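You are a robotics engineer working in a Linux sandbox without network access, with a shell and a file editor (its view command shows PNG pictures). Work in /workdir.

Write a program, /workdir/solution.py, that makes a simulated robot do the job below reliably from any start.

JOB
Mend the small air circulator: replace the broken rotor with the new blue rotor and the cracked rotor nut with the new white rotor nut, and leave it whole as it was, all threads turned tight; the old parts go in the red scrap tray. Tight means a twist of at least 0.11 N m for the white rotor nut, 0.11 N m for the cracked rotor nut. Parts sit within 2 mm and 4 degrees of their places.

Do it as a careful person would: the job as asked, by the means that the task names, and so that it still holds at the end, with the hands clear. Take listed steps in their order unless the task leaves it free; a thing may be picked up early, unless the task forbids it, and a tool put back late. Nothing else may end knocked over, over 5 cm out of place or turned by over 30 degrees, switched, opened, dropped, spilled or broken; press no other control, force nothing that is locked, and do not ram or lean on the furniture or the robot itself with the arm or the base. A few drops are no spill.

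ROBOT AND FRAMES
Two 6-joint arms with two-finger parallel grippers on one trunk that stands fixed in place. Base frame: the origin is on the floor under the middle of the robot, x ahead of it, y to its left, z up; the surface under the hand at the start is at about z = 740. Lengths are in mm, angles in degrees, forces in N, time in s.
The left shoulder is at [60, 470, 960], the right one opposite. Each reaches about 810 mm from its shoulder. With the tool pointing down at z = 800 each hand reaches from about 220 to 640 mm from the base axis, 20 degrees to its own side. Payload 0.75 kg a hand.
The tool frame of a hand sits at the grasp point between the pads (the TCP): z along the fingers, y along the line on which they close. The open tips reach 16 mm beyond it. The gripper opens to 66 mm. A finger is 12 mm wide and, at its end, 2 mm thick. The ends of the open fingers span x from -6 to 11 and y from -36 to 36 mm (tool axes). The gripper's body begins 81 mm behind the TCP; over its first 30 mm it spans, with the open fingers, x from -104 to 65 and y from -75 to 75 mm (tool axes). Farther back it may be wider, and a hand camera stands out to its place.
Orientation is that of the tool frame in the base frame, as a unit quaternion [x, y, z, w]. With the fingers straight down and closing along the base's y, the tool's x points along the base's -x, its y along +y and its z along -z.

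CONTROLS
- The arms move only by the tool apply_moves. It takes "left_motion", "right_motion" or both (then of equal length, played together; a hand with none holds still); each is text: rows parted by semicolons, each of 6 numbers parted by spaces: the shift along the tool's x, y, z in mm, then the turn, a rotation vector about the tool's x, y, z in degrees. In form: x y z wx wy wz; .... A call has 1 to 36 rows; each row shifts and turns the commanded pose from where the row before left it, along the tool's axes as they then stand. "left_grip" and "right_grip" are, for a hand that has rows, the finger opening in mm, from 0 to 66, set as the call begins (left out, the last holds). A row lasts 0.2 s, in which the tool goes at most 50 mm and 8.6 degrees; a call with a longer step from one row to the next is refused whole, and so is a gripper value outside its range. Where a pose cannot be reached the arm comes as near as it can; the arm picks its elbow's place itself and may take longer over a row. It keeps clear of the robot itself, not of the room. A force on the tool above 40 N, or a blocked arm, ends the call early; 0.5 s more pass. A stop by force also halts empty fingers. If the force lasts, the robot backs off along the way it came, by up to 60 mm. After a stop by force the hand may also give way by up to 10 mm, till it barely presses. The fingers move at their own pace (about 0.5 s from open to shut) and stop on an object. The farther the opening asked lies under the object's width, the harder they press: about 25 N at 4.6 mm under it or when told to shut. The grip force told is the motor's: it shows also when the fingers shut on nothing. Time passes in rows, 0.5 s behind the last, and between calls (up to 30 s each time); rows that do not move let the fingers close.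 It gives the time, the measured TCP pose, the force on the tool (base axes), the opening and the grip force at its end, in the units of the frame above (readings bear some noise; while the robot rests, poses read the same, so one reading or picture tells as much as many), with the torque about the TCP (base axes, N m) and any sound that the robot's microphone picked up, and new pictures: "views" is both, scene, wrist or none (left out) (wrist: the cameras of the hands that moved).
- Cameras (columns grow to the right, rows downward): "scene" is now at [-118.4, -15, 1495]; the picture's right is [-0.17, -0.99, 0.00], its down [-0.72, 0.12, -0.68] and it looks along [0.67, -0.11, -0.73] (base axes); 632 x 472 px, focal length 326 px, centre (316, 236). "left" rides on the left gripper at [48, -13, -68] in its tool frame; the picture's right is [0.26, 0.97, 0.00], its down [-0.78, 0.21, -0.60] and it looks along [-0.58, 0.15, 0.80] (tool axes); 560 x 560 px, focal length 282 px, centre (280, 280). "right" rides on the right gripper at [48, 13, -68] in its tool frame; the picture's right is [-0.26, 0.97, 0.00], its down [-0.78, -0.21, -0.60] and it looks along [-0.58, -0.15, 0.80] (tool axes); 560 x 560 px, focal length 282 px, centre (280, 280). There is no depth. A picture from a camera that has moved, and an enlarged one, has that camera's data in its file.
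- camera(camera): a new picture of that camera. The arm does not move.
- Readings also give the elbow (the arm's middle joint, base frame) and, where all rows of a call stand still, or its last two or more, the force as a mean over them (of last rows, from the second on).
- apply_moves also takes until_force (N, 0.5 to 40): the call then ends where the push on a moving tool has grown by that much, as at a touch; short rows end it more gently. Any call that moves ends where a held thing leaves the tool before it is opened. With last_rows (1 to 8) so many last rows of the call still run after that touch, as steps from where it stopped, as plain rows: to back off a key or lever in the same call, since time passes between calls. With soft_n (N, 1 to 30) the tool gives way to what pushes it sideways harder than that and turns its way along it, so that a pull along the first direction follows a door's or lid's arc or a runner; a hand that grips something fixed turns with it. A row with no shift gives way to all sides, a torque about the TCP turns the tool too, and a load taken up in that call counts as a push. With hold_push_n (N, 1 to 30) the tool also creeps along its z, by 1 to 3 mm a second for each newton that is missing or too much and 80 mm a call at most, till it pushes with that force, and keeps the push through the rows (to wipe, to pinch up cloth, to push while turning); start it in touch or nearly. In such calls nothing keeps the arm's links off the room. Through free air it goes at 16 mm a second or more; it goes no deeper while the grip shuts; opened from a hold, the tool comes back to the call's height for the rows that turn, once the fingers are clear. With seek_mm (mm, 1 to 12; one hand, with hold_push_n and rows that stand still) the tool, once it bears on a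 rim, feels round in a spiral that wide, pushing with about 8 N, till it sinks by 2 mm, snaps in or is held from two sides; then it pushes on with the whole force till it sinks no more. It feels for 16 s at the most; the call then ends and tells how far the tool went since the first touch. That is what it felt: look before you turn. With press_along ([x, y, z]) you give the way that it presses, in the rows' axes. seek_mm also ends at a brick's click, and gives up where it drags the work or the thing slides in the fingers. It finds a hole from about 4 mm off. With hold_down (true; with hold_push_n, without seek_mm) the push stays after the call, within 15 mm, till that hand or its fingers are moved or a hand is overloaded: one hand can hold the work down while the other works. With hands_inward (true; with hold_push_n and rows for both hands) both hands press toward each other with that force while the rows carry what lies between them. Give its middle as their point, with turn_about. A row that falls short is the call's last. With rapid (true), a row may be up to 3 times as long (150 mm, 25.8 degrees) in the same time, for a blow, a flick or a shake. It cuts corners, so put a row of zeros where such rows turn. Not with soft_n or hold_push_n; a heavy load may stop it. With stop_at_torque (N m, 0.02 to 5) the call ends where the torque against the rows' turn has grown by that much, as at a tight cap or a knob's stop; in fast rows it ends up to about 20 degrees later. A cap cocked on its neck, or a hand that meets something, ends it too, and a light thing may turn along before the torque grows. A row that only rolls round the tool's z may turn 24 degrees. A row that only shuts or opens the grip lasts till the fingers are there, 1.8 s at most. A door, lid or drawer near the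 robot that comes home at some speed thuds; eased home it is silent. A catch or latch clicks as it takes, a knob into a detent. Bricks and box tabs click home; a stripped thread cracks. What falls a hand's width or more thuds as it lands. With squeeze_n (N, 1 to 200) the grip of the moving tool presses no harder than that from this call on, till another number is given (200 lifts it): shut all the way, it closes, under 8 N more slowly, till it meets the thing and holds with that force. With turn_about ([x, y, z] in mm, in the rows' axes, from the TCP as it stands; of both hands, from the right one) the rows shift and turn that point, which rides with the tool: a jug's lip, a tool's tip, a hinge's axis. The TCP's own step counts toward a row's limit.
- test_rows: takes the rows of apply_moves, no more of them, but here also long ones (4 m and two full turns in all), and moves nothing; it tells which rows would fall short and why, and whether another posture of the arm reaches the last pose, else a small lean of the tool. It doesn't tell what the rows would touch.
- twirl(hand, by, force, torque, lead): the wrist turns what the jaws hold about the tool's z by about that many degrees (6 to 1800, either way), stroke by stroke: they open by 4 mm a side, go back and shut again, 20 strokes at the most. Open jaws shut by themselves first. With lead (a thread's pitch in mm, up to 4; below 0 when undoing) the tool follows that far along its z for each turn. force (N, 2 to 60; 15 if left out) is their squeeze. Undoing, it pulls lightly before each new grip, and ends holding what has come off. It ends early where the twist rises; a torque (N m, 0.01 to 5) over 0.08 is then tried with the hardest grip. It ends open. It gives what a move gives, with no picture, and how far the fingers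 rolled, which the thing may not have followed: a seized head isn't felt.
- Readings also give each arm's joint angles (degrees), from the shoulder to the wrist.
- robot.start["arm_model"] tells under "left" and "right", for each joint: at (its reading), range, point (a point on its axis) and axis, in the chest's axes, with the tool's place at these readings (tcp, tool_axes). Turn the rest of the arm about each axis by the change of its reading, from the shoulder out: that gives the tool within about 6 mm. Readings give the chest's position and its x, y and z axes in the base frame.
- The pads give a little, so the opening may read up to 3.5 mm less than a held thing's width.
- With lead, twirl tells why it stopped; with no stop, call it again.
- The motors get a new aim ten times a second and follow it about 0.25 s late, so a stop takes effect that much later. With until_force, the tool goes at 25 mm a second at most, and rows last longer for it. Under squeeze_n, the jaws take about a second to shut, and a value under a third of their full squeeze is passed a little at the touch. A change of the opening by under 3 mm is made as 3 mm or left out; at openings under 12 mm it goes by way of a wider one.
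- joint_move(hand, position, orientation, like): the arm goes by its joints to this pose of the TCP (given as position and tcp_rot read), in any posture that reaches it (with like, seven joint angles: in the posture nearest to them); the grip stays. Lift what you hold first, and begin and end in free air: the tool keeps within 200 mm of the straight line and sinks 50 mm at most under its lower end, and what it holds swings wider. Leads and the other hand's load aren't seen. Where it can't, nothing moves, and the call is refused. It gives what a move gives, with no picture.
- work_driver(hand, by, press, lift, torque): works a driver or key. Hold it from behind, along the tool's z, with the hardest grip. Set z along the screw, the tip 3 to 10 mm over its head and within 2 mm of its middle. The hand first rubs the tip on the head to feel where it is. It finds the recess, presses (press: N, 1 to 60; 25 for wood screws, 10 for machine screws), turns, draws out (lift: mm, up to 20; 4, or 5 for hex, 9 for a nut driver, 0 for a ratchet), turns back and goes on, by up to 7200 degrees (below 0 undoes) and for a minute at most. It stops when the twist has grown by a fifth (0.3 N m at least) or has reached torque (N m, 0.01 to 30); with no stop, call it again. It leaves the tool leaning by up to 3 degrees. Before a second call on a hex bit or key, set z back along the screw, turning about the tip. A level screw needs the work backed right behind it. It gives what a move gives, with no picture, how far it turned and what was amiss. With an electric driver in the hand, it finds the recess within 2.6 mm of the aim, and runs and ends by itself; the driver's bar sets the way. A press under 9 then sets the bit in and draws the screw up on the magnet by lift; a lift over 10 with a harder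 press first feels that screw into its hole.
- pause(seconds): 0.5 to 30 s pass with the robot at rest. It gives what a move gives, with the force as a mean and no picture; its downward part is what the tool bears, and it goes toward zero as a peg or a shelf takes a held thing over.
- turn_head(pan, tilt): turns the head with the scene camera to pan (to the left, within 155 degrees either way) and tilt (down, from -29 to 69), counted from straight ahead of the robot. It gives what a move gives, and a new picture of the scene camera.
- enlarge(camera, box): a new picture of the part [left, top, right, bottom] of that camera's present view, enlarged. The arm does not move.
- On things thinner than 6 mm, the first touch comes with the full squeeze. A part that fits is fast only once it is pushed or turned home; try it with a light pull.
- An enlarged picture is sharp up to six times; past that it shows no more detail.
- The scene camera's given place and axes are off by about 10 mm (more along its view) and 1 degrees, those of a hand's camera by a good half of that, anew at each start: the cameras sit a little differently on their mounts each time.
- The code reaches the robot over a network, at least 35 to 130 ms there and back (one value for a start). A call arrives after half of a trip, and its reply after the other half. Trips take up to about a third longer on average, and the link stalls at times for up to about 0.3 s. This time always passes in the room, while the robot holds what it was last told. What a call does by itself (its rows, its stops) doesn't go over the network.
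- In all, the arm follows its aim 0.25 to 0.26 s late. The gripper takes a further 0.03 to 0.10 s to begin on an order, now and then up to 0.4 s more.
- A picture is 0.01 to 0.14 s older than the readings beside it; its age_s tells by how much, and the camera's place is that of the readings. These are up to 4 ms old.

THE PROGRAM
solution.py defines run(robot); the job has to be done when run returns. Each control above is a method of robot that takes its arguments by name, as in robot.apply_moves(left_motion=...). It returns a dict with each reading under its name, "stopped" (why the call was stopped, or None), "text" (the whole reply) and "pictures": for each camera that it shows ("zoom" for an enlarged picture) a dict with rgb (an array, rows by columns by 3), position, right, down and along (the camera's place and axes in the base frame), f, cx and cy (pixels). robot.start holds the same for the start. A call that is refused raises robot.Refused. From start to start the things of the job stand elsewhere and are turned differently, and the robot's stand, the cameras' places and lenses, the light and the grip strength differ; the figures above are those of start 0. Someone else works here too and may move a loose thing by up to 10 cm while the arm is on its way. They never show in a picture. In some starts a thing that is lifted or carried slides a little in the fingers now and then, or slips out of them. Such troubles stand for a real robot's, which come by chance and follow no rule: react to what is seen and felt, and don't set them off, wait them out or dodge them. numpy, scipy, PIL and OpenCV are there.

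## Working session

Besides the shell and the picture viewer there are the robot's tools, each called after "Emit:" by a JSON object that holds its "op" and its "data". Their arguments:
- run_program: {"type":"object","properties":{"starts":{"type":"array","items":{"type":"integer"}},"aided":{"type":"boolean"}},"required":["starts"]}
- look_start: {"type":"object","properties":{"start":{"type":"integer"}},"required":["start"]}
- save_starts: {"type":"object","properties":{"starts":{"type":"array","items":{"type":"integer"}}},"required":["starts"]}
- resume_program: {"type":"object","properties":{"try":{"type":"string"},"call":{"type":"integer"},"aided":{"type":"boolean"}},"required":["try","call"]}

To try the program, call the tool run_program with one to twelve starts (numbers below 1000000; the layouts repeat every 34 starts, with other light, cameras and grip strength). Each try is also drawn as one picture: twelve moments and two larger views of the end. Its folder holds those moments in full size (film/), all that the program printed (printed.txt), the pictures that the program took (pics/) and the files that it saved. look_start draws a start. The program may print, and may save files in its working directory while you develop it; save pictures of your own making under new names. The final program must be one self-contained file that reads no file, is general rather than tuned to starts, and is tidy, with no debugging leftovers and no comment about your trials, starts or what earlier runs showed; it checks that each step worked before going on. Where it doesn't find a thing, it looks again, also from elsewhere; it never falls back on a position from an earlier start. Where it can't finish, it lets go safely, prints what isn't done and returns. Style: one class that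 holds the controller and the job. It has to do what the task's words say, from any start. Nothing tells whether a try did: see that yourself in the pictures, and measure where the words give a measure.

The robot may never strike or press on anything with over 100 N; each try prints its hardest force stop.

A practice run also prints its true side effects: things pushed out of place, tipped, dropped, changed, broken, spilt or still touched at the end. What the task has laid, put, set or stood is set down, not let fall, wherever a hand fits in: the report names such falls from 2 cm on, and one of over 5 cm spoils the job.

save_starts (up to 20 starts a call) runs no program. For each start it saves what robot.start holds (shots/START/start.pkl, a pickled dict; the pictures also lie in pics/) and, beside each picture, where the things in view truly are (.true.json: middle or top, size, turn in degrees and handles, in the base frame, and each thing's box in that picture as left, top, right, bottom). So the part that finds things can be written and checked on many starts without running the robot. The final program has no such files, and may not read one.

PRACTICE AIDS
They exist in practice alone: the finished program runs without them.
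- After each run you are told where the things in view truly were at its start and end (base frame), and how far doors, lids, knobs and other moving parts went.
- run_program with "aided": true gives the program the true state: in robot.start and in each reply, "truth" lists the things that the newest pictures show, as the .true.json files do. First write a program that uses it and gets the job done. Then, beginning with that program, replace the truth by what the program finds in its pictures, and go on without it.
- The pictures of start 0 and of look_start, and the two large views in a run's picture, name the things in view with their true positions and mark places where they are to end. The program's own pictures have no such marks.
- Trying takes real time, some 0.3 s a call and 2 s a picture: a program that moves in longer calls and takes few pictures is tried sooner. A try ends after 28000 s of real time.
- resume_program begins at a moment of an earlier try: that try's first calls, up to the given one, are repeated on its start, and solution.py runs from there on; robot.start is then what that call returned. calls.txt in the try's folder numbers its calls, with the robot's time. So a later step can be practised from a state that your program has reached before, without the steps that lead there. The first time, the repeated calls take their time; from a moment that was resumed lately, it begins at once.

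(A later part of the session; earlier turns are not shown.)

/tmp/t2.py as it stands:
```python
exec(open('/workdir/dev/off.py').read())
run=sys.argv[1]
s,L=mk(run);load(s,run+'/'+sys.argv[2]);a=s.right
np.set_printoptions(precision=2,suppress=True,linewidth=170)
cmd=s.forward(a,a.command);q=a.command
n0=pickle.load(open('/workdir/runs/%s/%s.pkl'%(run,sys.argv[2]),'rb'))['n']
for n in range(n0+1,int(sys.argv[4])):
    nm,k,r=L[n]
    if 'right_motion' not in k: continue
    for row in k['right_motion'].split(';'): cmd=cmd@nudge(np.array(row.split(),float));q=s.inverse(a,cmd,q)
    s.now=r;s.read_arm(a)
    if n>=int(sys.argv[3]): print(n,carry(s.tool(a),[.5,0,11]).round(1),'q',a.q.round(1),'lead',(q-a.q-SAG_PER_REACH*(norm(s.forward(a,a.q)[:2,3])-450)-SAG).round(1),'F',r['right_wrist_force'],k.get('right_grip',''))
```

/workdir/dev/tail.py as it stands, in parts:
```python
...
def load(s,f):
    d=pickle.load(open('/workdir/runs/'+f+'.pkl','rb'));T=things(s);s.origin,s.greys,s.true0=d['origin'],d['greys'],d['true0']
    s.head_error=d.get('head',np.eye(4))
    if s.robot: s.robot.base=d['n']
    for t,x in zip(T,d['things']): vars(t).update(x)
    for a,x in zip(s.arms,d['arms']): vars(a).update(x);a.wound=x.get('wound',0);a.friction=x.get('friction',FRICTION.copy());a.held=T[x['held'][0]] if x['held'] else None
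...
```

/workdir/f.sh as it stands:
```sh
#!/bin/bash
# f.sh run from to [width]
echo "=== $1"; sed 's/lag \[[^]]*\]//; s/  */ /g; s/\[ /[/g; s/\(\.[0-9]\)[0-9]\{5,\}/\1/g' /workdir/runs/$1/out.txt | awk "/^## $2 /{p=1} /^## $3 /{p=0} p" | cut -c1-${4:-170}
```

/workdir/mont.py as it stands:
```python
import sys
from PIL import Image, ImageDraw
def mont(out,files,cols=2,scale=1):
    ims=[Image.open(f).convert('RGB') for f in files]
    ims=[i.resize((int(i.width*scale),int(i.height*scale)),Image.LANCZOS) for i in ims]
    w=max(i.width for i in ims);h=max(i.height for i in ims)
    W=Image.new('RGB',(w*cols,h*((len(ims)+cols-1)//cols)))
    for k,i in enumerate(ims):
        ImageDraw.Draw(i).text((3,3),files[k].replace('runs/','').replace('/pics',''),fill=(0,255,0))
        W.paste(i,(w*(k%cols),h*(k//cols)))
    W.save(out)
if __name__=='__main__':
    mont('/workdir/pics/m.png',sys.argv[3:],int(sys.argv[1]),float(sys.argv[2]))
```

```bash
cd /workdir && sed -i 's/nm,k,r=L\[n\]/nm,k,r=L[n][:3]/' /tmp/t2.py; python3 /tmp/t2.py 103_start375 s01 81 150 | sed 's/  */ /g; s/\[ /[/g'
```

```text
81 [-0.6 -91.5 130.4] q [42. 25.8 86.8 -6.6 65.8 42. ] lead [0. -0.8 -0.3 -0.2 -0.2 -0. ] F [-1.0, 0.9, -2.9] 
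82 [0.9 -89.5 166.2] q [42. 24. 82.5 -6.3 71.9 41.6] lead [0.1 -0.9 -0. -0.1 -0.2 -0.1] F [0.3, 0.4, -2.2] 
84 [2.5 93.3 171. ] q [54.7 49.5 37.5 -4.9 82.7 8.9] lead [0.4 0.4 0.6 0.1 -0.6 -0.2] F [-6.3, -9.2, -1.8] 28.3
85 [0.7 93.4 155.7] q [54.8 51.6 36.1 -4.9 83.7 8.9] lead [0.3 0.8 0.1 0.1 -0. 0.3] F [-3.9, -5.9, -0.8] 28.3
87 [-1.8 91.3 110.1] q [54.8 55.3 37.5 -4.7 81.8 9.1] lead [-0.1 0.3 0.8 -0. -0.2 0.1] F [-4.2, -4.9, 0.7] 
88 [1.3 91.1 112.2] q [54.6 55.5 36.8 -4.8 82.1 9.1] lead [-0.1 -1.3 1.1 0. -0.6 0.1] F [3.0, 4.0, -1.5] 
89 [-2.6 89.7 111.3] q [54.9 55.1 37.6 -4.8 82.3 9.1] lead [0.2 -0.8 0.2 0.1 0.1 0.1] F [4.8, 6.1, -0.7] 
90 [0.8 93.4 116.1] q [54.9 54.7 37.6 -5. 81.1 9.4] lead [-0.3 -0.8 0.2 0.2 -0. -0.2] F [6.7, 10.5, -0.3] 
91 [-1.4 91.4 112.2] q [54.9 54.7 38.3 -4.8 81.2 9.4] lead [0. -0.3 -0.5 0. 0.5 -0.2] F [5.8, 9.0, 0.0] 
92 [-1.7 91.1 113.2] q [54.9 54.7 38.1 -4.8 81.5 9.4] lead [0. -0.3 -0.2 0. -0.2 -0.2] F [-3.6, -4.1, -1.8] 
93 [1.1 94.3 118.7] q [54.8 54.3 38. -4.8 80.7 9.4] lead [-0.3 -0.5 -0.5 0. 0.3 -0.2] F [5.6, 8.9, -0.7] 
94 [0.5 90.9 117.8] q [54.7 54.1 38.4 -4.9 81.1 9.4] lead [-0.2 0.9 -1. 0.1 0.5 -0.2] F [-0.9, -2.8, -0.3] 
95 [-0.1 91.4 118.3] q [54.7 54.1 38.3 -4.7 81.2 9.4] lead [0. 0. -0.9 -0.1 0.2 -0.2] F [3.3, 5.0, -1.5] 
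96 [0.6 91.8 115.2] q [54.7 54.1 38.9 -4.8 80.3 9.4] lead [0. 0.9 -1.5 0. 0.8 -0.2] F [0.9, 1.0, -0.6] 
97 [2.2 93.5 121. ] q [54.7 54.2 37.7 -4.8 81. 9.4] lead [0. 0. -0.5 0. -0.2 -0.2] F [-2.3, -4.1, -1.0] 
98 [0.9 93.5 121. ] q [54.7 54.2 37.7 -4.7 81.2 9.4] lead [0.3 1.2 -1.8 -0.1 0.8 -0.2] F [-4.7, -6.4, -1.3] 
99 [0.8 92.7 121.4] q [54.7 54.2 37.6 -4.8 81.5 9.4] lead [0. 1.4 -1.7 0. 0.7 -0.2] F [-4.6, -5.3, 0.1] 
100 [1. 93. 125.8] q [54.8 54.3 36.6 -4.8 82.4 9.4] lead [0. 0.4 -0.7 0. -0.2 -0.2] F [-4.6, -5.6, -1.3] 
101 [2.4 94.1 125.8] q [54.7 54.2 36.7 -4.9 81.9 9.4] lead [0. 0.4 -1.6 0.1 0.5 -0.2] F [-0.2, -1.8, -0.8] 
102 [2.7 95.6 126.2] q [54.7 54.2 36.7 -4.7 81.5 9.4] lead [0. 0.4 -1.6 -0.1 0.9 -0.2] F [4.1, 7.0, 0.3] 33.1
103 [5.9 99.4 165.6] q [54.7 49.3 39.1 -4.8 79.2 9.4] lead [0.1 -0.7 -0. -0. 0.3 0.1] F [7.1, 10.7, 0.2] 
105 [-85.1 -358.9 235.2] q [7.6 -14.7 118.3 -4.1 75.2 6.8] lead [-0.4 -0.4 0.3 -0.1 0.2 -0.4] F [4.0, 0.8, 0.9] 
108 [11.4 2.5 169.7] q [47.8 40. 54.6 -4. 84.7 46.8] lead [0.4 0.4 -0.1 0.1 -0.2 0.5] F [-5.1, -6.7, -0.7] 66.0
111 [3.3 94.9 172.4] q [54.8 49.5 37.2 -5.1 82.4 9.2] lead [0.2 0.3 0.6 0.1 -0.7 -0.4] F [-6.9, -8.1, -1.6] 28.3
112 [0.1 93.1 155. ] q [54.8 51.4 36.6 -4.6 83.5 9.1] lead [0.2 0.9 -0.6 -0.2 0.2 -0.3] F [-6.6, -8.7, -2.1] 28.3
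114 [-1.1 90.5 113.7] q [54.8 54.6 38.2 -4.8 81.5 8.9] lead [0.3 1. -0.7 -0.2 0.2 -0.1] F [-5.5, -7.0, -1.2] 
115 [1.1 93. 113.6] q [54.8 55. 37.5 -4.9 81.1 8.8] lead [-0. -0.1 0.6 -0.1 -0.3 -0. ] F [3.1, 3.2, 0.3] 
116 [0.2 91.7 111.6] q [54.8 55. 37.9 -4.9 81.1 8.8] lead [-0. 0.3 0.2 -0.1 0.5 -0. ] F [2.3, 3.3, 2.0] 
117 [-1. 89.4 111.1] q [54.8 55. 37.9 -5. 81.9 8.8] lead [-0. -0.6 0.2 0. -0.2 -0. ] F [-0.4, -0.5, -1.1] 
118 [1.2 92.2 112.6] q [54.8 55. 37.7 -5. 81.1 8.8] lead [0.3 -0.7 0.4 0. -0. -0. ] F [5.0, 7.8, -1.1] 
119 [1.2 92.2 111.6] q [54.8 54.9 38. -5. 80.8 8.8] lead [0. 0.1 0.1 0. 0.3 -0. ] F [2.4, 2.4, 2.4] 
120 [-1.2 90.8 111.5] q [54.8 54.9 38. -4.9 81.5 8.8] lead [0.3 -0.8 0.5 -0.1 -0.2 -0. ] F [3.9, 4.9, -0.9] 
121 [0.2 90.8 111.2] q [54.8 54.9 38. -5. 81.2 8.8] lead [-0.2 -1. 0.5 0. -0.3 -0. ] F [2.7, 6.3, -2.1] 
122 [0.4 90.9 111.1] q [54.8 54.7 38.5 -5. 80.7 8.8] lead [0.1 0. 0. 0. 0.2 -0. ] F [1.2, 1.4, 2.4] 
123 [-0.5 91. 112.4] q [54.8 54.1 39.4 -4.8 80.2 8.8] lead [0.4 -0.6 -0.3 -0.2 0.4 -0. ] F [8.2, 10.9, -0.5] 
124 [2. 92.7 116.7] q [54.8 53.6 39.7 -5.1 79.3 8.8] lead [0.1 -0.4 -0.6 0.1 0.4 -0. ] F [6.9, 8.8, 0.0] 
125 [3.1 94.7 118.3] q [54.8 53.6 39.5 -5. 79. 8.8] lead [0.1 -0. -0.7 0. 0.4 -0. ] F [3.3, 5.2, -0.1] 
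126 [0.5 92.4 116.7] q [54.8 53.6 39.6 -5. 79.7 8.8] lead [0.4 0.7 -0.9 0. 0.4 -0. ] F [-4.7, -4.5, -0.6] 
127 [1.1 93.7 117.8] q [54.8 53.6 39.5 -4.9 79.5 8.8] lead [0.1 0. -1.1 -0.1 0.3 -0. ] F [0.0, 0.1, -1.3] 
128 [2.1 94.1 118.8] q [54.8 53.6 39.3 -5. 79.4 8.8] lead [0.1 0. -1. 0. 0.4 -0. ] F [-2.4, -3.5, -1.6] 18.3
129 [1.8 94.6 121.2] q [54.9 53.6 38.8 -5.2 79.9 8.8] lead [0.3 0.7 -0.7 0.2 0.3 -0. ] F [-6.0, -7.9, -1.8] 
130 [-0.1 93.8 121.8] q [54.9 53.9 38.1 -4.9 81. 8.8] lead [0.1 0.9 -0.4 -0. -0. -0. ] F [-7.3, -9.2, 0.3] 
131 [0.1 93.4 121.4] q [54.9 54.1 37.7 -4.9 81.3 8.8] lead [-0.3 1.2 -0.5 0. 0.3 -0. ] F [-4.6, -6.6, 0.5] 
132 [-0.6 92.2 115.8] q [54.8 55.5 36.1 -4.8 82.8 8.8] lead [-0.2 0.2 0.9 -0.1 -0.9 -0. ] F [-6.2, -8.8, -0.9] 
133 [0.3 93.2 114.6] q [54.8 56. 35.2 -4.7 83.1 8.8] lead [-0.2 0.7 -0.1 -0.2 -0.2 -0. ] F [-7.0, -8.8, 0.1] 
134 [0.9 93.2 111.7] q [54.7 57. 33.8 -4.7 84. 8.8] lead [-0.2 0.3 0.5 -0.2 -0.4 -0. ] F [-7.0, -9.4, -0.9] 
135 [1.2 93.7 112. ] q [54.8 57.6 32.7 -5. 84.7 8.7] lead [-0. 0.7 0.1 0.1 -0.2 0.1] F [-6.6, -8.5, 1.8] 
136 [1.3 94. 111.9] q [54.8 58. 31.9 -4.8 85.2 8.7] lead [0.1 1. -0.1 -0.1 0.2 0.1] F [-4.4, -8.0, 2.5] 
137 [1.3 93.9 111.9] q [54.8 58.3 31.3 -4.8 85.7 8.7] lead [0.1 1.3 -0.1 -0.1 0.4 0.1] F [1.7, -0.2, 4.7] 
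138 [1.2 93.9 112. ] q [54.8 58.3 31.2 -4.8 85.8 8.7] lead [0.1 1.2 -0.1 -0.1 0.3 0.1] F [-3.6, -6.8, 4.3] 0.0
139 [1.4 94.1 112.4] q [55. 52.5 42.7 -5.5 76.4 9.1] lead [0.4 -0.2 0.3 -0. -0.5 0.3] F [4.1, 6.4, 4.1] 
140 [2.2 94.3 113.3] q [55.1 48.5 50.7 -6.1 68.7 9.7] lead [0.5 -0.5 1.1 -0.1 -1. 0.3] F [4.7, 4.8, 4.5] 
141 [3.2 96.2 119.3] q [55.2 48.5 49.5 -6.2 69.5 9.8] lead [0. -0.8 -0.1 -0.2 -0.4 0.2] F [0.7, 1.0, -1.6] 
142 [3.6 96.3 120.2] q [55.2 48.5 49.3 -6.2 69.7 9.9] lead [-0.2 0.7 -1.1 -0.2 0.5 0.1] F [-4.9, -6.5, -0.8] 
143 [3.6 96. 120.9] q [55.2 49. 48.2 -6.3 70.8 10.1] lead [0.1 0.5 0.2 0. -0.2 -0.1] F [-4.1, -6.4, -0.3] 
144 [3.4 95.4 118.7] q [55.2 49.8 47. -6.3 72. 10. ] lead [0.1 0.4 0.3 0.1 -0.3 0. ] F [-6.0, -8.2, -1.1] 
145 [2.5 95.5 117.5] q [55.3 50.2 46.3 -6.3 72.7 10. ] lead [0.4 0.8 -0.3 0.1 -0. 0. ] F [-5.3, -8.4, 0.1] 
146 [2.5 95.5 115.8] q [55.3 50.8 45.6 -6.4 73.3 10. ] lead [-0.3 0.8 -0.2 0.2 0. 0. ] F [-5.5, -8.0, -0.8] 
147 [3.8 96.2 117. ] q [55.2 51. 44.9 -6.4 73.7 10. ] lead [0.2 -0.2 -0.5 0. -0.2 0. ] F [-1.8, -4.6, 0.0] 
148 [4.9 98.2 120.8] q [55.2 51. 44.2 -6.3 73.8 10. ] lead [0.2 -0.2 0.1 -0.1 -0.4 0. ] F [-2.9, -5.3, -1.0] 24.3
149 [4. 96.7 122.3] q [55.2 51.1 43.8 -6.3 74.8 10. ] lead [0.2 1. -0.8 -0.1 0.4 0. ] F [-6.1, -9.3, -0.1] 
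```

```bash
cd /workdir && ./f.sh 103_start378 1 2 190 | grep -v "loc fan\|survey\|SETBACK" | head -19; python3 /tmp/t2.py 103_start378 s01 92 103 | sed 's/  */ /g; s/\[ /[/g'; python3 - <<'EOF'
import pickle
L=pickle.load(open('/workdir/runs/103_start378/log.pkl','rb'))
for n in range(92,103):
    l=L[n];print(n,l[2].get('right_finger_gap'),l[2].get('stopped'),[([round(x,1) for x in t['centre']],t['tilt']) for t in l[2].get('truth',[]) if t['name']=='guard pin' and 'centre' in t])
EOF
for b in 09 10; do grep -l "met something" runs/$b*/out.txt | tr '\n' ' '; done; ls -d runs/09*/out.txt runs/10*/out.txt | wc -l
```

```text
=== 103_start378
## 1 taking off the guard
 61 approach right guard pin hd 0 lean 0 roll 0
 65 loc guard pin h40 s1.00 o0 [-0.1 -91.9 93.2] y0.0 t0.0 T [0, -92, 93] y0 t0
 73 lower [0.4 -92.4 115. ] to 106.0/4: 111.7/-0.3 109.3/0.8 108.8/1.1 108.7/3.5 108.7/4.5 [0. -92.1]
 SOUND 74 pop
 shut 74 pt [0. -91.9 108.7] F [-5.2 -1.2 4. ] Mz -0.02 gap 14.2
 76 creep [-0.4 -91.8 110.4] 0 err [-0.3 -0. -1.8] Fz -2.6
 77 creep [-0.4 -91.8 110.4] -2 err [-0.2 -0. -1.6] Fz -2.4
 77 lower [-0.6 -91.8 108.9] to 110.9/2: [-0.6 -91.8]
 80 approach right guard pin hd 0 lean 0 roll 0
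 85 loc guard pin h40 s1.00 o0 [0.1 92.1 93. ] y0.0 t0.0 T [0, 92, 93] y0 t0
 94 lower [0.6 91.9 114.9] to 106.0/4: 111.1/0.8 108.8/0.1 108.7/2.3 108.6/3.8 108.5/5.5 [0.8 91.9]
 shut 95 pt [1. 91.6 108.6] F [-4.5 -4.2 6.8] Mz -0.04 gap 15.2
 SOUND 96 pop
 98 creep [-0.2 91.7 111.1] 0 err [-0.3 -0. -0.6] Fz 0.6
 98 lower [-0.5 91.6 110.5] to 111.6/2: [-0.5 91.6]
 SOUND 100 thud
 105 approach right guard hd 4 lean 0 roll 0
92 [0.7 91.8 108.7] q [34.4 51.5 44.3 1.9 86.2 33.4] lead [0.3 0.7 0.3 0.2 -0.1 0. ] F [-7.7, -6.6, 2.3] 
93 [0.7 91.9 108.6] q [34.4 51.6 44.1 2. 86.4 33.4] lead [0.4 0.8 0.2 0.1 -0.3 0. ] F [-6.2, -6.7, 3.8] 
94 [0.8 91.9 108.5] q [34.4 51.7 44. 1.9 86.4 33.4] lead [0.3 1. 0.4 0.2 -0.1 0. ] F [-2.5, -3.3, 5.5] 
95 [1. 91.6 108.6] q [34.4 51.7 44. 1.7 86.4 33.4] lead [0.3 1. 0.5 0.3 -0.1 0. ] F [-4.5, -4.2, 6.8] 0.0
96 [0.7 91.7 108.5] q [35.3 47.8 51.5 -0.6 79.6 34.6] lead [0.3 0.4 0.7 -0.1 0. 0.4] F [5.8, 3.1, 7.0] 
97 [-0.2 91.7 109.1] q [36.1 44.8 57.3 -2.9 73.9 36.1] lead [0.4 0.3 1. -0.2 -0.4 0.7] F [3.5, 2.0, 7.6] 
98 [-0.5 91.6 110.5] q [36.2 44.8 57. -3. 74.4 36.1] lead [-0. -0.6 0.4 -0.4 -0.3 0. ] F [1.1, 2.0, 0.6] 
99 [-0.5 91.6 110.6] q [36.2 44.8 57. -3. 74.4 36.1] lead [-0. 0.2 0.1 -0.4 -0. 0. ] F [-0.4, -0.2, -0.2] 
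100 [0.4 91.4 111. ] q [36.2 44.7 57. -3.3 74.3 36.1] lead [-0.1 0.2 0.1 -0.1 0.1 0. ] F [1.2, 0.1, 1.1] 24.3
101 [0.8 91.9 125. ] q [36.2 44.6 54.4 -3.2 77.4 35.8] lead [-0.1 -1.2 -0.1 0.1 0. -0.2] F [0.9, 0.0, -2.9] 
102 [1.1 91.6 160. ] q [36.2 44. 48.8 -3.1 84. 35.5] lead [-0.2 -0.9 -0.6 0.1 0.3 -0.6] F [-0.6, 0.9, -2.5] 
92 18.8 None [([520.0, -143.0, 854.0], 0), ([520.0, -327.0, 855.0], 0)]
93 18.8 None [([520.0, -143.0, 854.0], 0), ([520.0, -327.0, 855.0], 0)]
94 18.8 None [([520.0, -143.0, 854.0], 0), ([520.0, -327.0, 855.0], 0)]
95 15.2 None [([520.0, -143.0, 854.0], 1), ([520.0, -327.0, 855.0], 0)]
96 15.2 None [([520.0, -143.0, 854.0], 3), ([520.0, -327.0, 855.0], 0)]
97 15.2 None [([519.0, -143.0, 855.0], 6), ([520.0, -327.0, 855.0], 0)]
98 15.2 None [([519.0, -143.0, 856.0], 6), ([520.0, -327.0, 855.0], 0)]
99 15.2 None [([519.0, -143.0, 856.0], 6), ([520.0, -327.0, 855.0], 0)]
100 24.1 None [([609.0, -124.0, 763.0], 147), ([520.0, -327.0, 855.0], 0)]
101 24.1 None [([603.0, -129.0, 761.0], 180), ([520.0, -327.0, 855.0], 0)]
102 24.1 None [([603.0, -129.0, 761.0], 180), ([520.0, -327.0, 855.0], 0)]
runs/092_start22/out.txt runs/092_start5/out.txt runs/093_start22/out.txt runs/094_start310/out.txt runs/099_start341/out.txt runs/101_start360/out.txt runs/102_start348/out.txt runs/103_start373/out.txt runs/103_start375/out.txt 84
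```

```bash
cd /workdir && python3 - <<'EOF'
import pickle
L=pickle.load(open('/workdir/runs/103_start375/log.pkl','rb'))
for n in [*range(770,778),*range(812,819),*range(821,826),*range(940,945)]:
    l=L[n];r=l[2]
    if 'right_position' in r: print(n,l[0][:5],r['right_position'],r['right_joint angles'],r['right_wrist_force'],r.get('right_finger_gap'),(r.get('stopped') or '')[:20])
EOF
python3 mont.py 2 0.8 runs/103_start375/o_823_held_guard_pin.jpg runs/103_start375/o_942_held_guard_pin.jpg
```

```text
770 joint [380.6, -448.3, 896.1] [-2.8, 5.4, 0.0, 117.3, 12.0, 64.0, -118.4] [-3.7, 1.2, -2.1] 65.9 
771 apply [372.5, -389.4, 903.8] [26.6, 12.6, 0.0, 109.4, -20.4, 78.2, 32.5] [-1.5, -1.7, 1.0] 28.8 
772 apply [366.6, -350.9, 907.6] [45.4, 14.7, 0.0, 115.6, -43.4, 78.8, 137.0] [1.5, 2.6, 0.6] 28.8 
773 apply [371.4, -343.6, 812.3] [45.5, 28.5, 0.0, 116.6, -46.5, 66.8, 148.1] [-1.5, -1.0, 1.0] 28.8 
774 apply [380.8, -391.1, 763.2] [38.7, 34.5, 0.0, 121.3, -55.8, 57.5, 154.3] [-4.2, 2.6, 9.9] 28.1 
775 apply [380.8, -391.2, 763.2] [38.7, 34.5, 0.0, 121.3, -55.8, 57.5, 154.4] [-5.7, 1.0, 8.1] 28.1 
776 apply [380.9, -391.2, 763.2] [38.7, 34.5, 0.0, 121.3, -55.7, 57.5, 154.4] [-5.8, 2.1, 9.0] 28.1 
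777 apply [380.8, -391.3, 763.2] [38.7, 34.5, 0.0, 121.3, -55.7, 57.5, 154.3] [-5.6, 3.5, 6.6] 28.1 
812 apply [354.5, -429.8, 821.2] [-1.3, 4.0, 0.0, 140.3, 30.1, 27.6, -83.1] [1.4, -1.2, 1.2] 28.4 
813 apply [372.7, -410.1, 758.1] [2.4, 19.2, 0.0, 138.0, 54.3, 16.6, -105.7] [-2.6, -0.9, 2.7] 28.4 
814 apply [369.4, -409.7, 758.8] [1.5, 19.2, 0.0, 138.0, 54.7, 18.5, -106.3] [-0.4, 0.0, 1.7] 28.4 
815 apply [368.2, -410.2, 758.4] [1.5, 19.2, 0.0, 138.0, 53.5, 18.6, -105.7] [-0.3, 1.1, -1.7] 28.4 
816 apply [370.4, -410.3, 758.4] [1.6, 19.2, 0.0, 138.0, 54.7, 18.2, -106.9] [0.5, -0.7, 3.4] 28.4 
817 apply [370.6, -410.0, 759.1] [1.6, 19.0, 0.0, 138.0, 54.9, 18.2, -107.0] [1.7, 0.0, -0.3] 15.5 stopped in row 1 (ri
818 joint [369.8, -410.6, 758.9] [1.6, 19.0, 0.0, 138.0, 53.9, 18.3, -106.3] [0.1, -0.3, -1.3] 15.5 
821 apply [470.6, -315.8, 935.7] [35.0, 20.5, 0.0, 92.6, -34.7, 74.2, -70.2] [-4.3, -2.3, -1.0] 15.5 
822 apply [478.1, -316.4, 817.6] [34.1, 32.4, 0.0, 98.3, -39.3, 58.3, -60.0] [-8.9, -9.5, 23.0] 15.5 
824 apply [481.6, -316.6, 816.2] [33.8, 32.4, 0.0, 98.5, -39.9, 57.0, -60.6] [-0.8, -1.5, 1.1] 15.5 stopped in row 6 (ri
825 joint [481.7, -316.5, 816.2] [33.8, 32.4, 0.0, 98.5, -39.9, 57.0, -60.5] [-2.3, -1.9, 1.9] 15.5 
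940 apply [475.0, -323.8, 937.8] [33.8, 20.5, 0.0, 92.2, -34.7, 74.4, -69.9] [-2.9, -2.0, -0.8] 15.1 
941 apply [474.1, -324.4, 814.3] [33.5, 32.2, 0.0, 99.6, -39.4, 58.0, -58.7] [-4.9, -4.6, 14.7] 15.1 
943 apply [482.3, -325.5, 810.3] [32.9, 33.1, 0.0, 98.8, -40.3, 56.8, -59.5] [0.0, -0.8, 0.3] 15.1 stopped in row 6 (ri
944 joint [482.2, -325.6, 810.3] [32.9, 33.1, 0.0, 98.8, -40.3, 56.8, -59.5] [-1.3, -0.8, 0.4] 15.1 
```

```bash
cd /workdir && python3 - <<'EOF'
import pickle,glob,numpy as np
np.set_printoptions(precision=2,suppress=True,linewidth=170)
R=[]
for f in sorted(glob.glob('runs/*/s0[1-9].pkl')):
    if int(f[5:8])<85: continue
    d=pickle.load(open(f,'rb'));a=d['arms'][1];R.append(np.r_[int(f[-6:-4]),a['sag'],d['arms'][0]['sag'][1:3]])
R=np.array(R);print(len(R))
for p in (0,1,5,50,95,99,100): print(p,np.percentile(R[:,1:],p,axis=0))
for k in range(1,10): print(k,R[R[:,0]==k][:,2:4].mean(0),R[R[:,0]==k][:,2:4].std(0))
EOF
grep -B3 "met something" runs/092_start22/out.txt runs/092_start5/out.txt runs/094_start310/out.txt runs/099_start341/out.txt runs/103_start373/out.txt | grep -v SETBACK | sed 's/  */ /g' | cut -c6-170
```

```text
500
0 [-0.15 -1.37 -1.64  0.   -0.41  0.   -1.22 -1.02]
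1 [-0.11 -1.31 -1.    0.   -0.31  0.   -1.21 -1.02]
5 [-0.07 -1.2  -0.82  0.   -0.21  0.   -1.14 -0.8 ]
50 [ 0.   -0.98 -0.57  0.    0.    0.   -0.87 -0.59]
95 [ 0.06 -0.74 -0.24  0.    0.16  0.   -0.55 -0.33]
99 [ 0.1  -0.68 -0.06  0.    0.28  0.   -0.46 -0.2 ]
100 [ 0.44 -0.62  0.23  0.    0.49  0.   -0.32  0.07]
1 [-1.02 -0.61] [0.13 0.11]
2 [-1.06 -0.6 ] [0.09 0.13]
3 [-0.91 -0.51] [0.15 0.2 ]
4 [-0.89 -0.56] [0.14 0.16]
5 [-0.92 -0.49] [0.11 0.2 ]
6 [-1.06 -0.37] [0.11 0.26]
7 [-1.01 -0.52] [0.13 0.3 ]
8 [-0.99 -0.6 ] [0.08 0.19]
9 [-0.86 -0.62] [0.1  0.11]
092_start22/out.txt- 1044 examine guard pin s0.98 mid [ 7. -232.6 8.5] t79 T [([7.0, -232.0, 7.0], 81), ([-10.0, -251.0, 12.0], 180)]
092_start22/out.txt- planfallen right rel -30 tool tilt 49 q [ 14. 33. 126. -150. 31. 163.] room 9
092_start22/out.txt:While taking off the guard: the fingers met something on the way to the guard pin.

092_start5/out.txt- 285 examine guard pin s0.54 mid [ 87.8 -515.5 3. ] t21 T [([88.0, -512.0, 3.0], 13), ([146.0, -318.0, -2.0], 81)]
092_start5/out.txt- planfallen right rel 0 tool tilt 21 q [-12. 44. 85. -28. 43. 60.] room 18
092_start5/out.txt:While taking off the guard: the fingers met something on the way to the guard pin.

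092_start5/out.txt- 326 examine guard pin s0.92 mid [ 146. -317.8 -1.4] t81 T [([87.0, -511.0, 3.0], 13), ([146.0, -318.0, -2.0], 81)]
092_start5/out.txt- planfallen right rel -80 tool tilt 1 q [ 3. 57. 56. -3. 69. 155.] room 51
092_start5/out.txt:While taking off the guard: the fingers met something on the way to the guard pin.

092_start5/out.txt- 368 examine guard pin s0.91 mid [ 146.3 -317.9 -1.3] t81 T [([87.0, -511.0, 3.0], 13), ([146.0, -318.0, -2.0], 81)]
092_start5/out.txt- planfallen right rel -80 tool tilt 1 q [ 3. 57. 56. -3. 68. 154.] room 51
092_start5/out.txt:While taking off the guard: the fingers met something on the way to the guard pin.

092_start5/out.txt- 410 examine guard pin s0.91 mid [ 146.6 -318.1 -1.8] t81 T [([87.0, -511.0, 3.0], 13), ([146.0, -318.0, -2.0], 81)]
092_start5/out.txt- planfallen right rel -80 tool tilt 1 q [ 3. 57. 56. -3. 68. 154.] room 51
092_start5/out.txt:While taking off the guard: the fingers met something on the way to the guard pin.

092_start5/out.txt- 452 examine guard pin s0.90 mid [ 146.5 -317.7 -1.8] t81 T [([87.0, -511.0, 3.0], 13), ([146.0, -318.0, -2.0], 81)]
092_start5/out.txt- planfallen right rel -80 tool tilt 1 q [ 3. 57. 56. -3. 68. 154.] room 51
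092_start5/out.txt:While taking off the guard: the fingers met something on the way to the guard pin.

092_start5/out.txt- 494 examine guard pin s0.91 mid [ 146.3 -317.9 -1.6] t81 T [([87.0, -511.0, 3.0], 13), ([146.0, -318.0, -2.0], 81)]
092_start5/out.txt- planfallen right rel -80 tool tilt 1 q [ 3. 57. 56. -3. 69. 154.] room 51
092_start5/out.txt:While taking off the guard: the fingers met something on the way to the guard pin.

092_start5/out.txt- 536 examine guard pin s0.92 mid [ 146.2 -317.9 -1.5] t80 T [([87.0, -511.0, 3.0], 13), ([146.0, -318.0, -2.0], 81)]
092_start5/out.txt- planfallen right rel -80 tool tilt 0 q [ 3. 57. 56. -3. 68. 154.] room 51
092_start5/out.txt:While taking off the guard: the fingers met something on the way to the guard pin.

094_start310/out.txt- 259 examine guard pin s0.69 mid [-158.4 -193.3 8. ] t80 T [([-158.0, -193.0, 7.0], 81), ([-70.0, -420.0, -2.0], 81)]
094_start310/out.txt- planfallen right rel -35 tool tilt 45 q [ 25. 39. 106. -26. 76. 156.] room -2
094_start310/out.txt:While taking off the guard: the fingers met something on the way to the guard pin.

094_start310/out.txt- 300 examine guard pin s0.70 mid [-158.3 -193.3 8.1] t80 T [([-158.0, -193.0, 7.0], 81), ([-70.0, -420.0, -2.0], 81)]
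094_start310/out.txt- planfallen right rel -35 tool tilt 45 q [ 25. 40. 105. -26. 77. 156.] room -1
094_start310/out.txt:While taking off the guard: the fingers met something on the way to the guard pin.

094_start310/out.txt- 341 examine guard pin s0.71 mid [-158.7 -193.5 8.4] t80 T [([-158.0, -193.0, 7.0], 81), ([-70.0, -420.0, -2.0], 81)]
094_start310/out.txt- planfallen right rel -35 tool tilt 45 q [ 25. 39. 106. -26. 76. 156.] room -1
094_start310/out.txt:While taking off the guard: the fingers met something on the way to the guard pin.

094_start310/out.txt- 382 examine guard pin s0.70 mid [-158.4 -193.9 8.4] t80 T [([-158.0, -193.0, 7.0], 81), ([-70.0, -420.0, -2.0], 81)]
094_start310/out.txt- planfallen right rel -35 tool tilt 45 q [ 25. 39. 106. -26. 76. 156.] room -1
094_start310/out.txt:While taking off the guard: the fingers met something on the way to the guard pin.

094_start310/out.txt- 423 examine guard pin s0.70 mid [-158.5 -194. 7.8] t80 T [([-158.0, -194.0, 7.0], 81), ([-70.0, -420.0, -2.0], 81)]
094_start310/out.txt- planfallen right rel -35 tool tilt 45 q [ 25. 39. 106. -26. 76. 156.] room -1
094_start310/out.txt:While taking off the guard: the fingers met something on the way to the guard pin.

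094_start310/out.txt- 464 examine guard pin s0.70 mid [-158.5 -193.9 8. ] t80 T [([-158.0, -194.0, 7.0], 81), ([-70.0, -420.0, -2.0], 81)]
094_start310/out.txt- planfallen right rel -35 tool tilt 45 q [ 25. 39. 106. -26. 76. 156.] room -1
094_start310/out.txt:While taking off the guard: the fingers met something on the way to the guard pin.

099_start341/out.txt- 418 loc fan h137 s0.95 o0 [-33.1 -63.2 0.2] y5.2 t0.0 T [-33, -63, 0] y5 t0
099_start341/out.txt- SLIDE 427 [-33.4 -63.1 0.2] y5.1 t0.0 to [ 6.4 -59.6 0.2] got [-33.1 -63.2 0.2] y5.2 t0.0
099_start341/out.txt:While screwing the white nut on tight: the fingers met something on the way to the fan's rim.

099_start341/out.txt- 440 loc fan h135 s0.94 o0 [-33.2 -63.2 0. ] y5.0 t0.1 T [-33, -63, 0] y5 t0
099_start341/out.txt- SLIDE 449 [-33.2 -63. 0.2] y5.0 t0.0 to [ 6.7 -59.5 0.2] got [-33.2 -63.2 0. ] y5.0 t0.1
099_start341/out.txt:While screwing the white nut on tight: the fingers met something on the way to the fan's rim.

099_start341/out.txt- 462 loc fan h133 s0.94 o0 [-33.1 -63.1 0.2] y4.5 t0.0 T [-33, -63, 0] y5 t0
099_start341/out.txt- SLIDE 471 [-33.1 -62.9 0.2] y4.5 t0.0 to [ 6.8 -59.4 0.2] got [-33.1 -63.1 0.2] y4.5 t0.0
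099_start341/out.txt:While screwing the white nut on tight: the fingers met something on the way to the fan's rim.

099_start341/out.txt- 484 loc fan h136 s0.93 o0 [-33. -62.8 0.3] y4.1 t0.0 T [-33, -63, 0] y4 t0
099_start341/out.txt- SLIDE 493 [-33.1 -62.9 0.4] y4.2 t0.0 to [ 6.7 -59.4 0.4] got [-33. -62.8 0.3] y4.1 t0.0
099_start341/out.txt:While screwing the white nut on tight: the fingers met something on the way to the fan's rim.

099_start341/out.txt- 506 loc fan h135 s0.94 o0 [-32.7 -62.9 0.1] y3.7 t0.0 T [-33, -63, 0] y4 t0
099_start341/out.txt- SLIDE 515 [-32.6 -62.8 0.3] y3.7 t0.0 to [ 7.2 -59.4 0.3] got [-32.7 -62.9 0.1] y3.7 t0.0
099_start341/out.txt:While screwing the white nut on tight: the fingers met something on the way to the fan's rim.

099_start341/out.txt- 528 loc fan h135 s0.94 o0 [-32.6 -63.1 0.2] y3.5 t0.0 T [-33, -63, 0] y3 t0
099_start341/out.txt- SLIDE 537 [-32.6 -62.9 0.3] y3.4 t0.0 to [ 7.3 -59.4 0.3] got [-32.6 -63.1 0.2] y3.5 t0.0
099_start341/out.txt:While screwing the white nut on tight: the fingers met something on the way to the fan's rim.

099_start341/out.txt- 550 loc fan h134 s0.94 o0 [-32.3 -63.1 -0. ] y3.1 t0.0 T [-33, -63, 0] y3 t0
099_start341/out.txt- SLIDE 559 [-32.5 -62.9 0. ] y3.2 t0.0 to [ 7.3 -59.5 0. ] got [-32.3 -63.1 -0. ] y3.1 t0.0
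099_start341/out.txt:While screwing the white nut on tight: the fingers met something on the way to the fan's rim.

103_start373/out.txt- planfallen right rel -125 tool tilt 51 q [ 65. 35. 123. -53. 62. 160.] room -3
103_start373/out.txt- planfallen right rel -125 tool tilt 51 q [ 65. 35. 123. -53. 62. 160.] room -3
103_start373/out.txt:While putting the cracked rotor nut in the tray: the fingers met something on the way to the cracked rotor nut.
```

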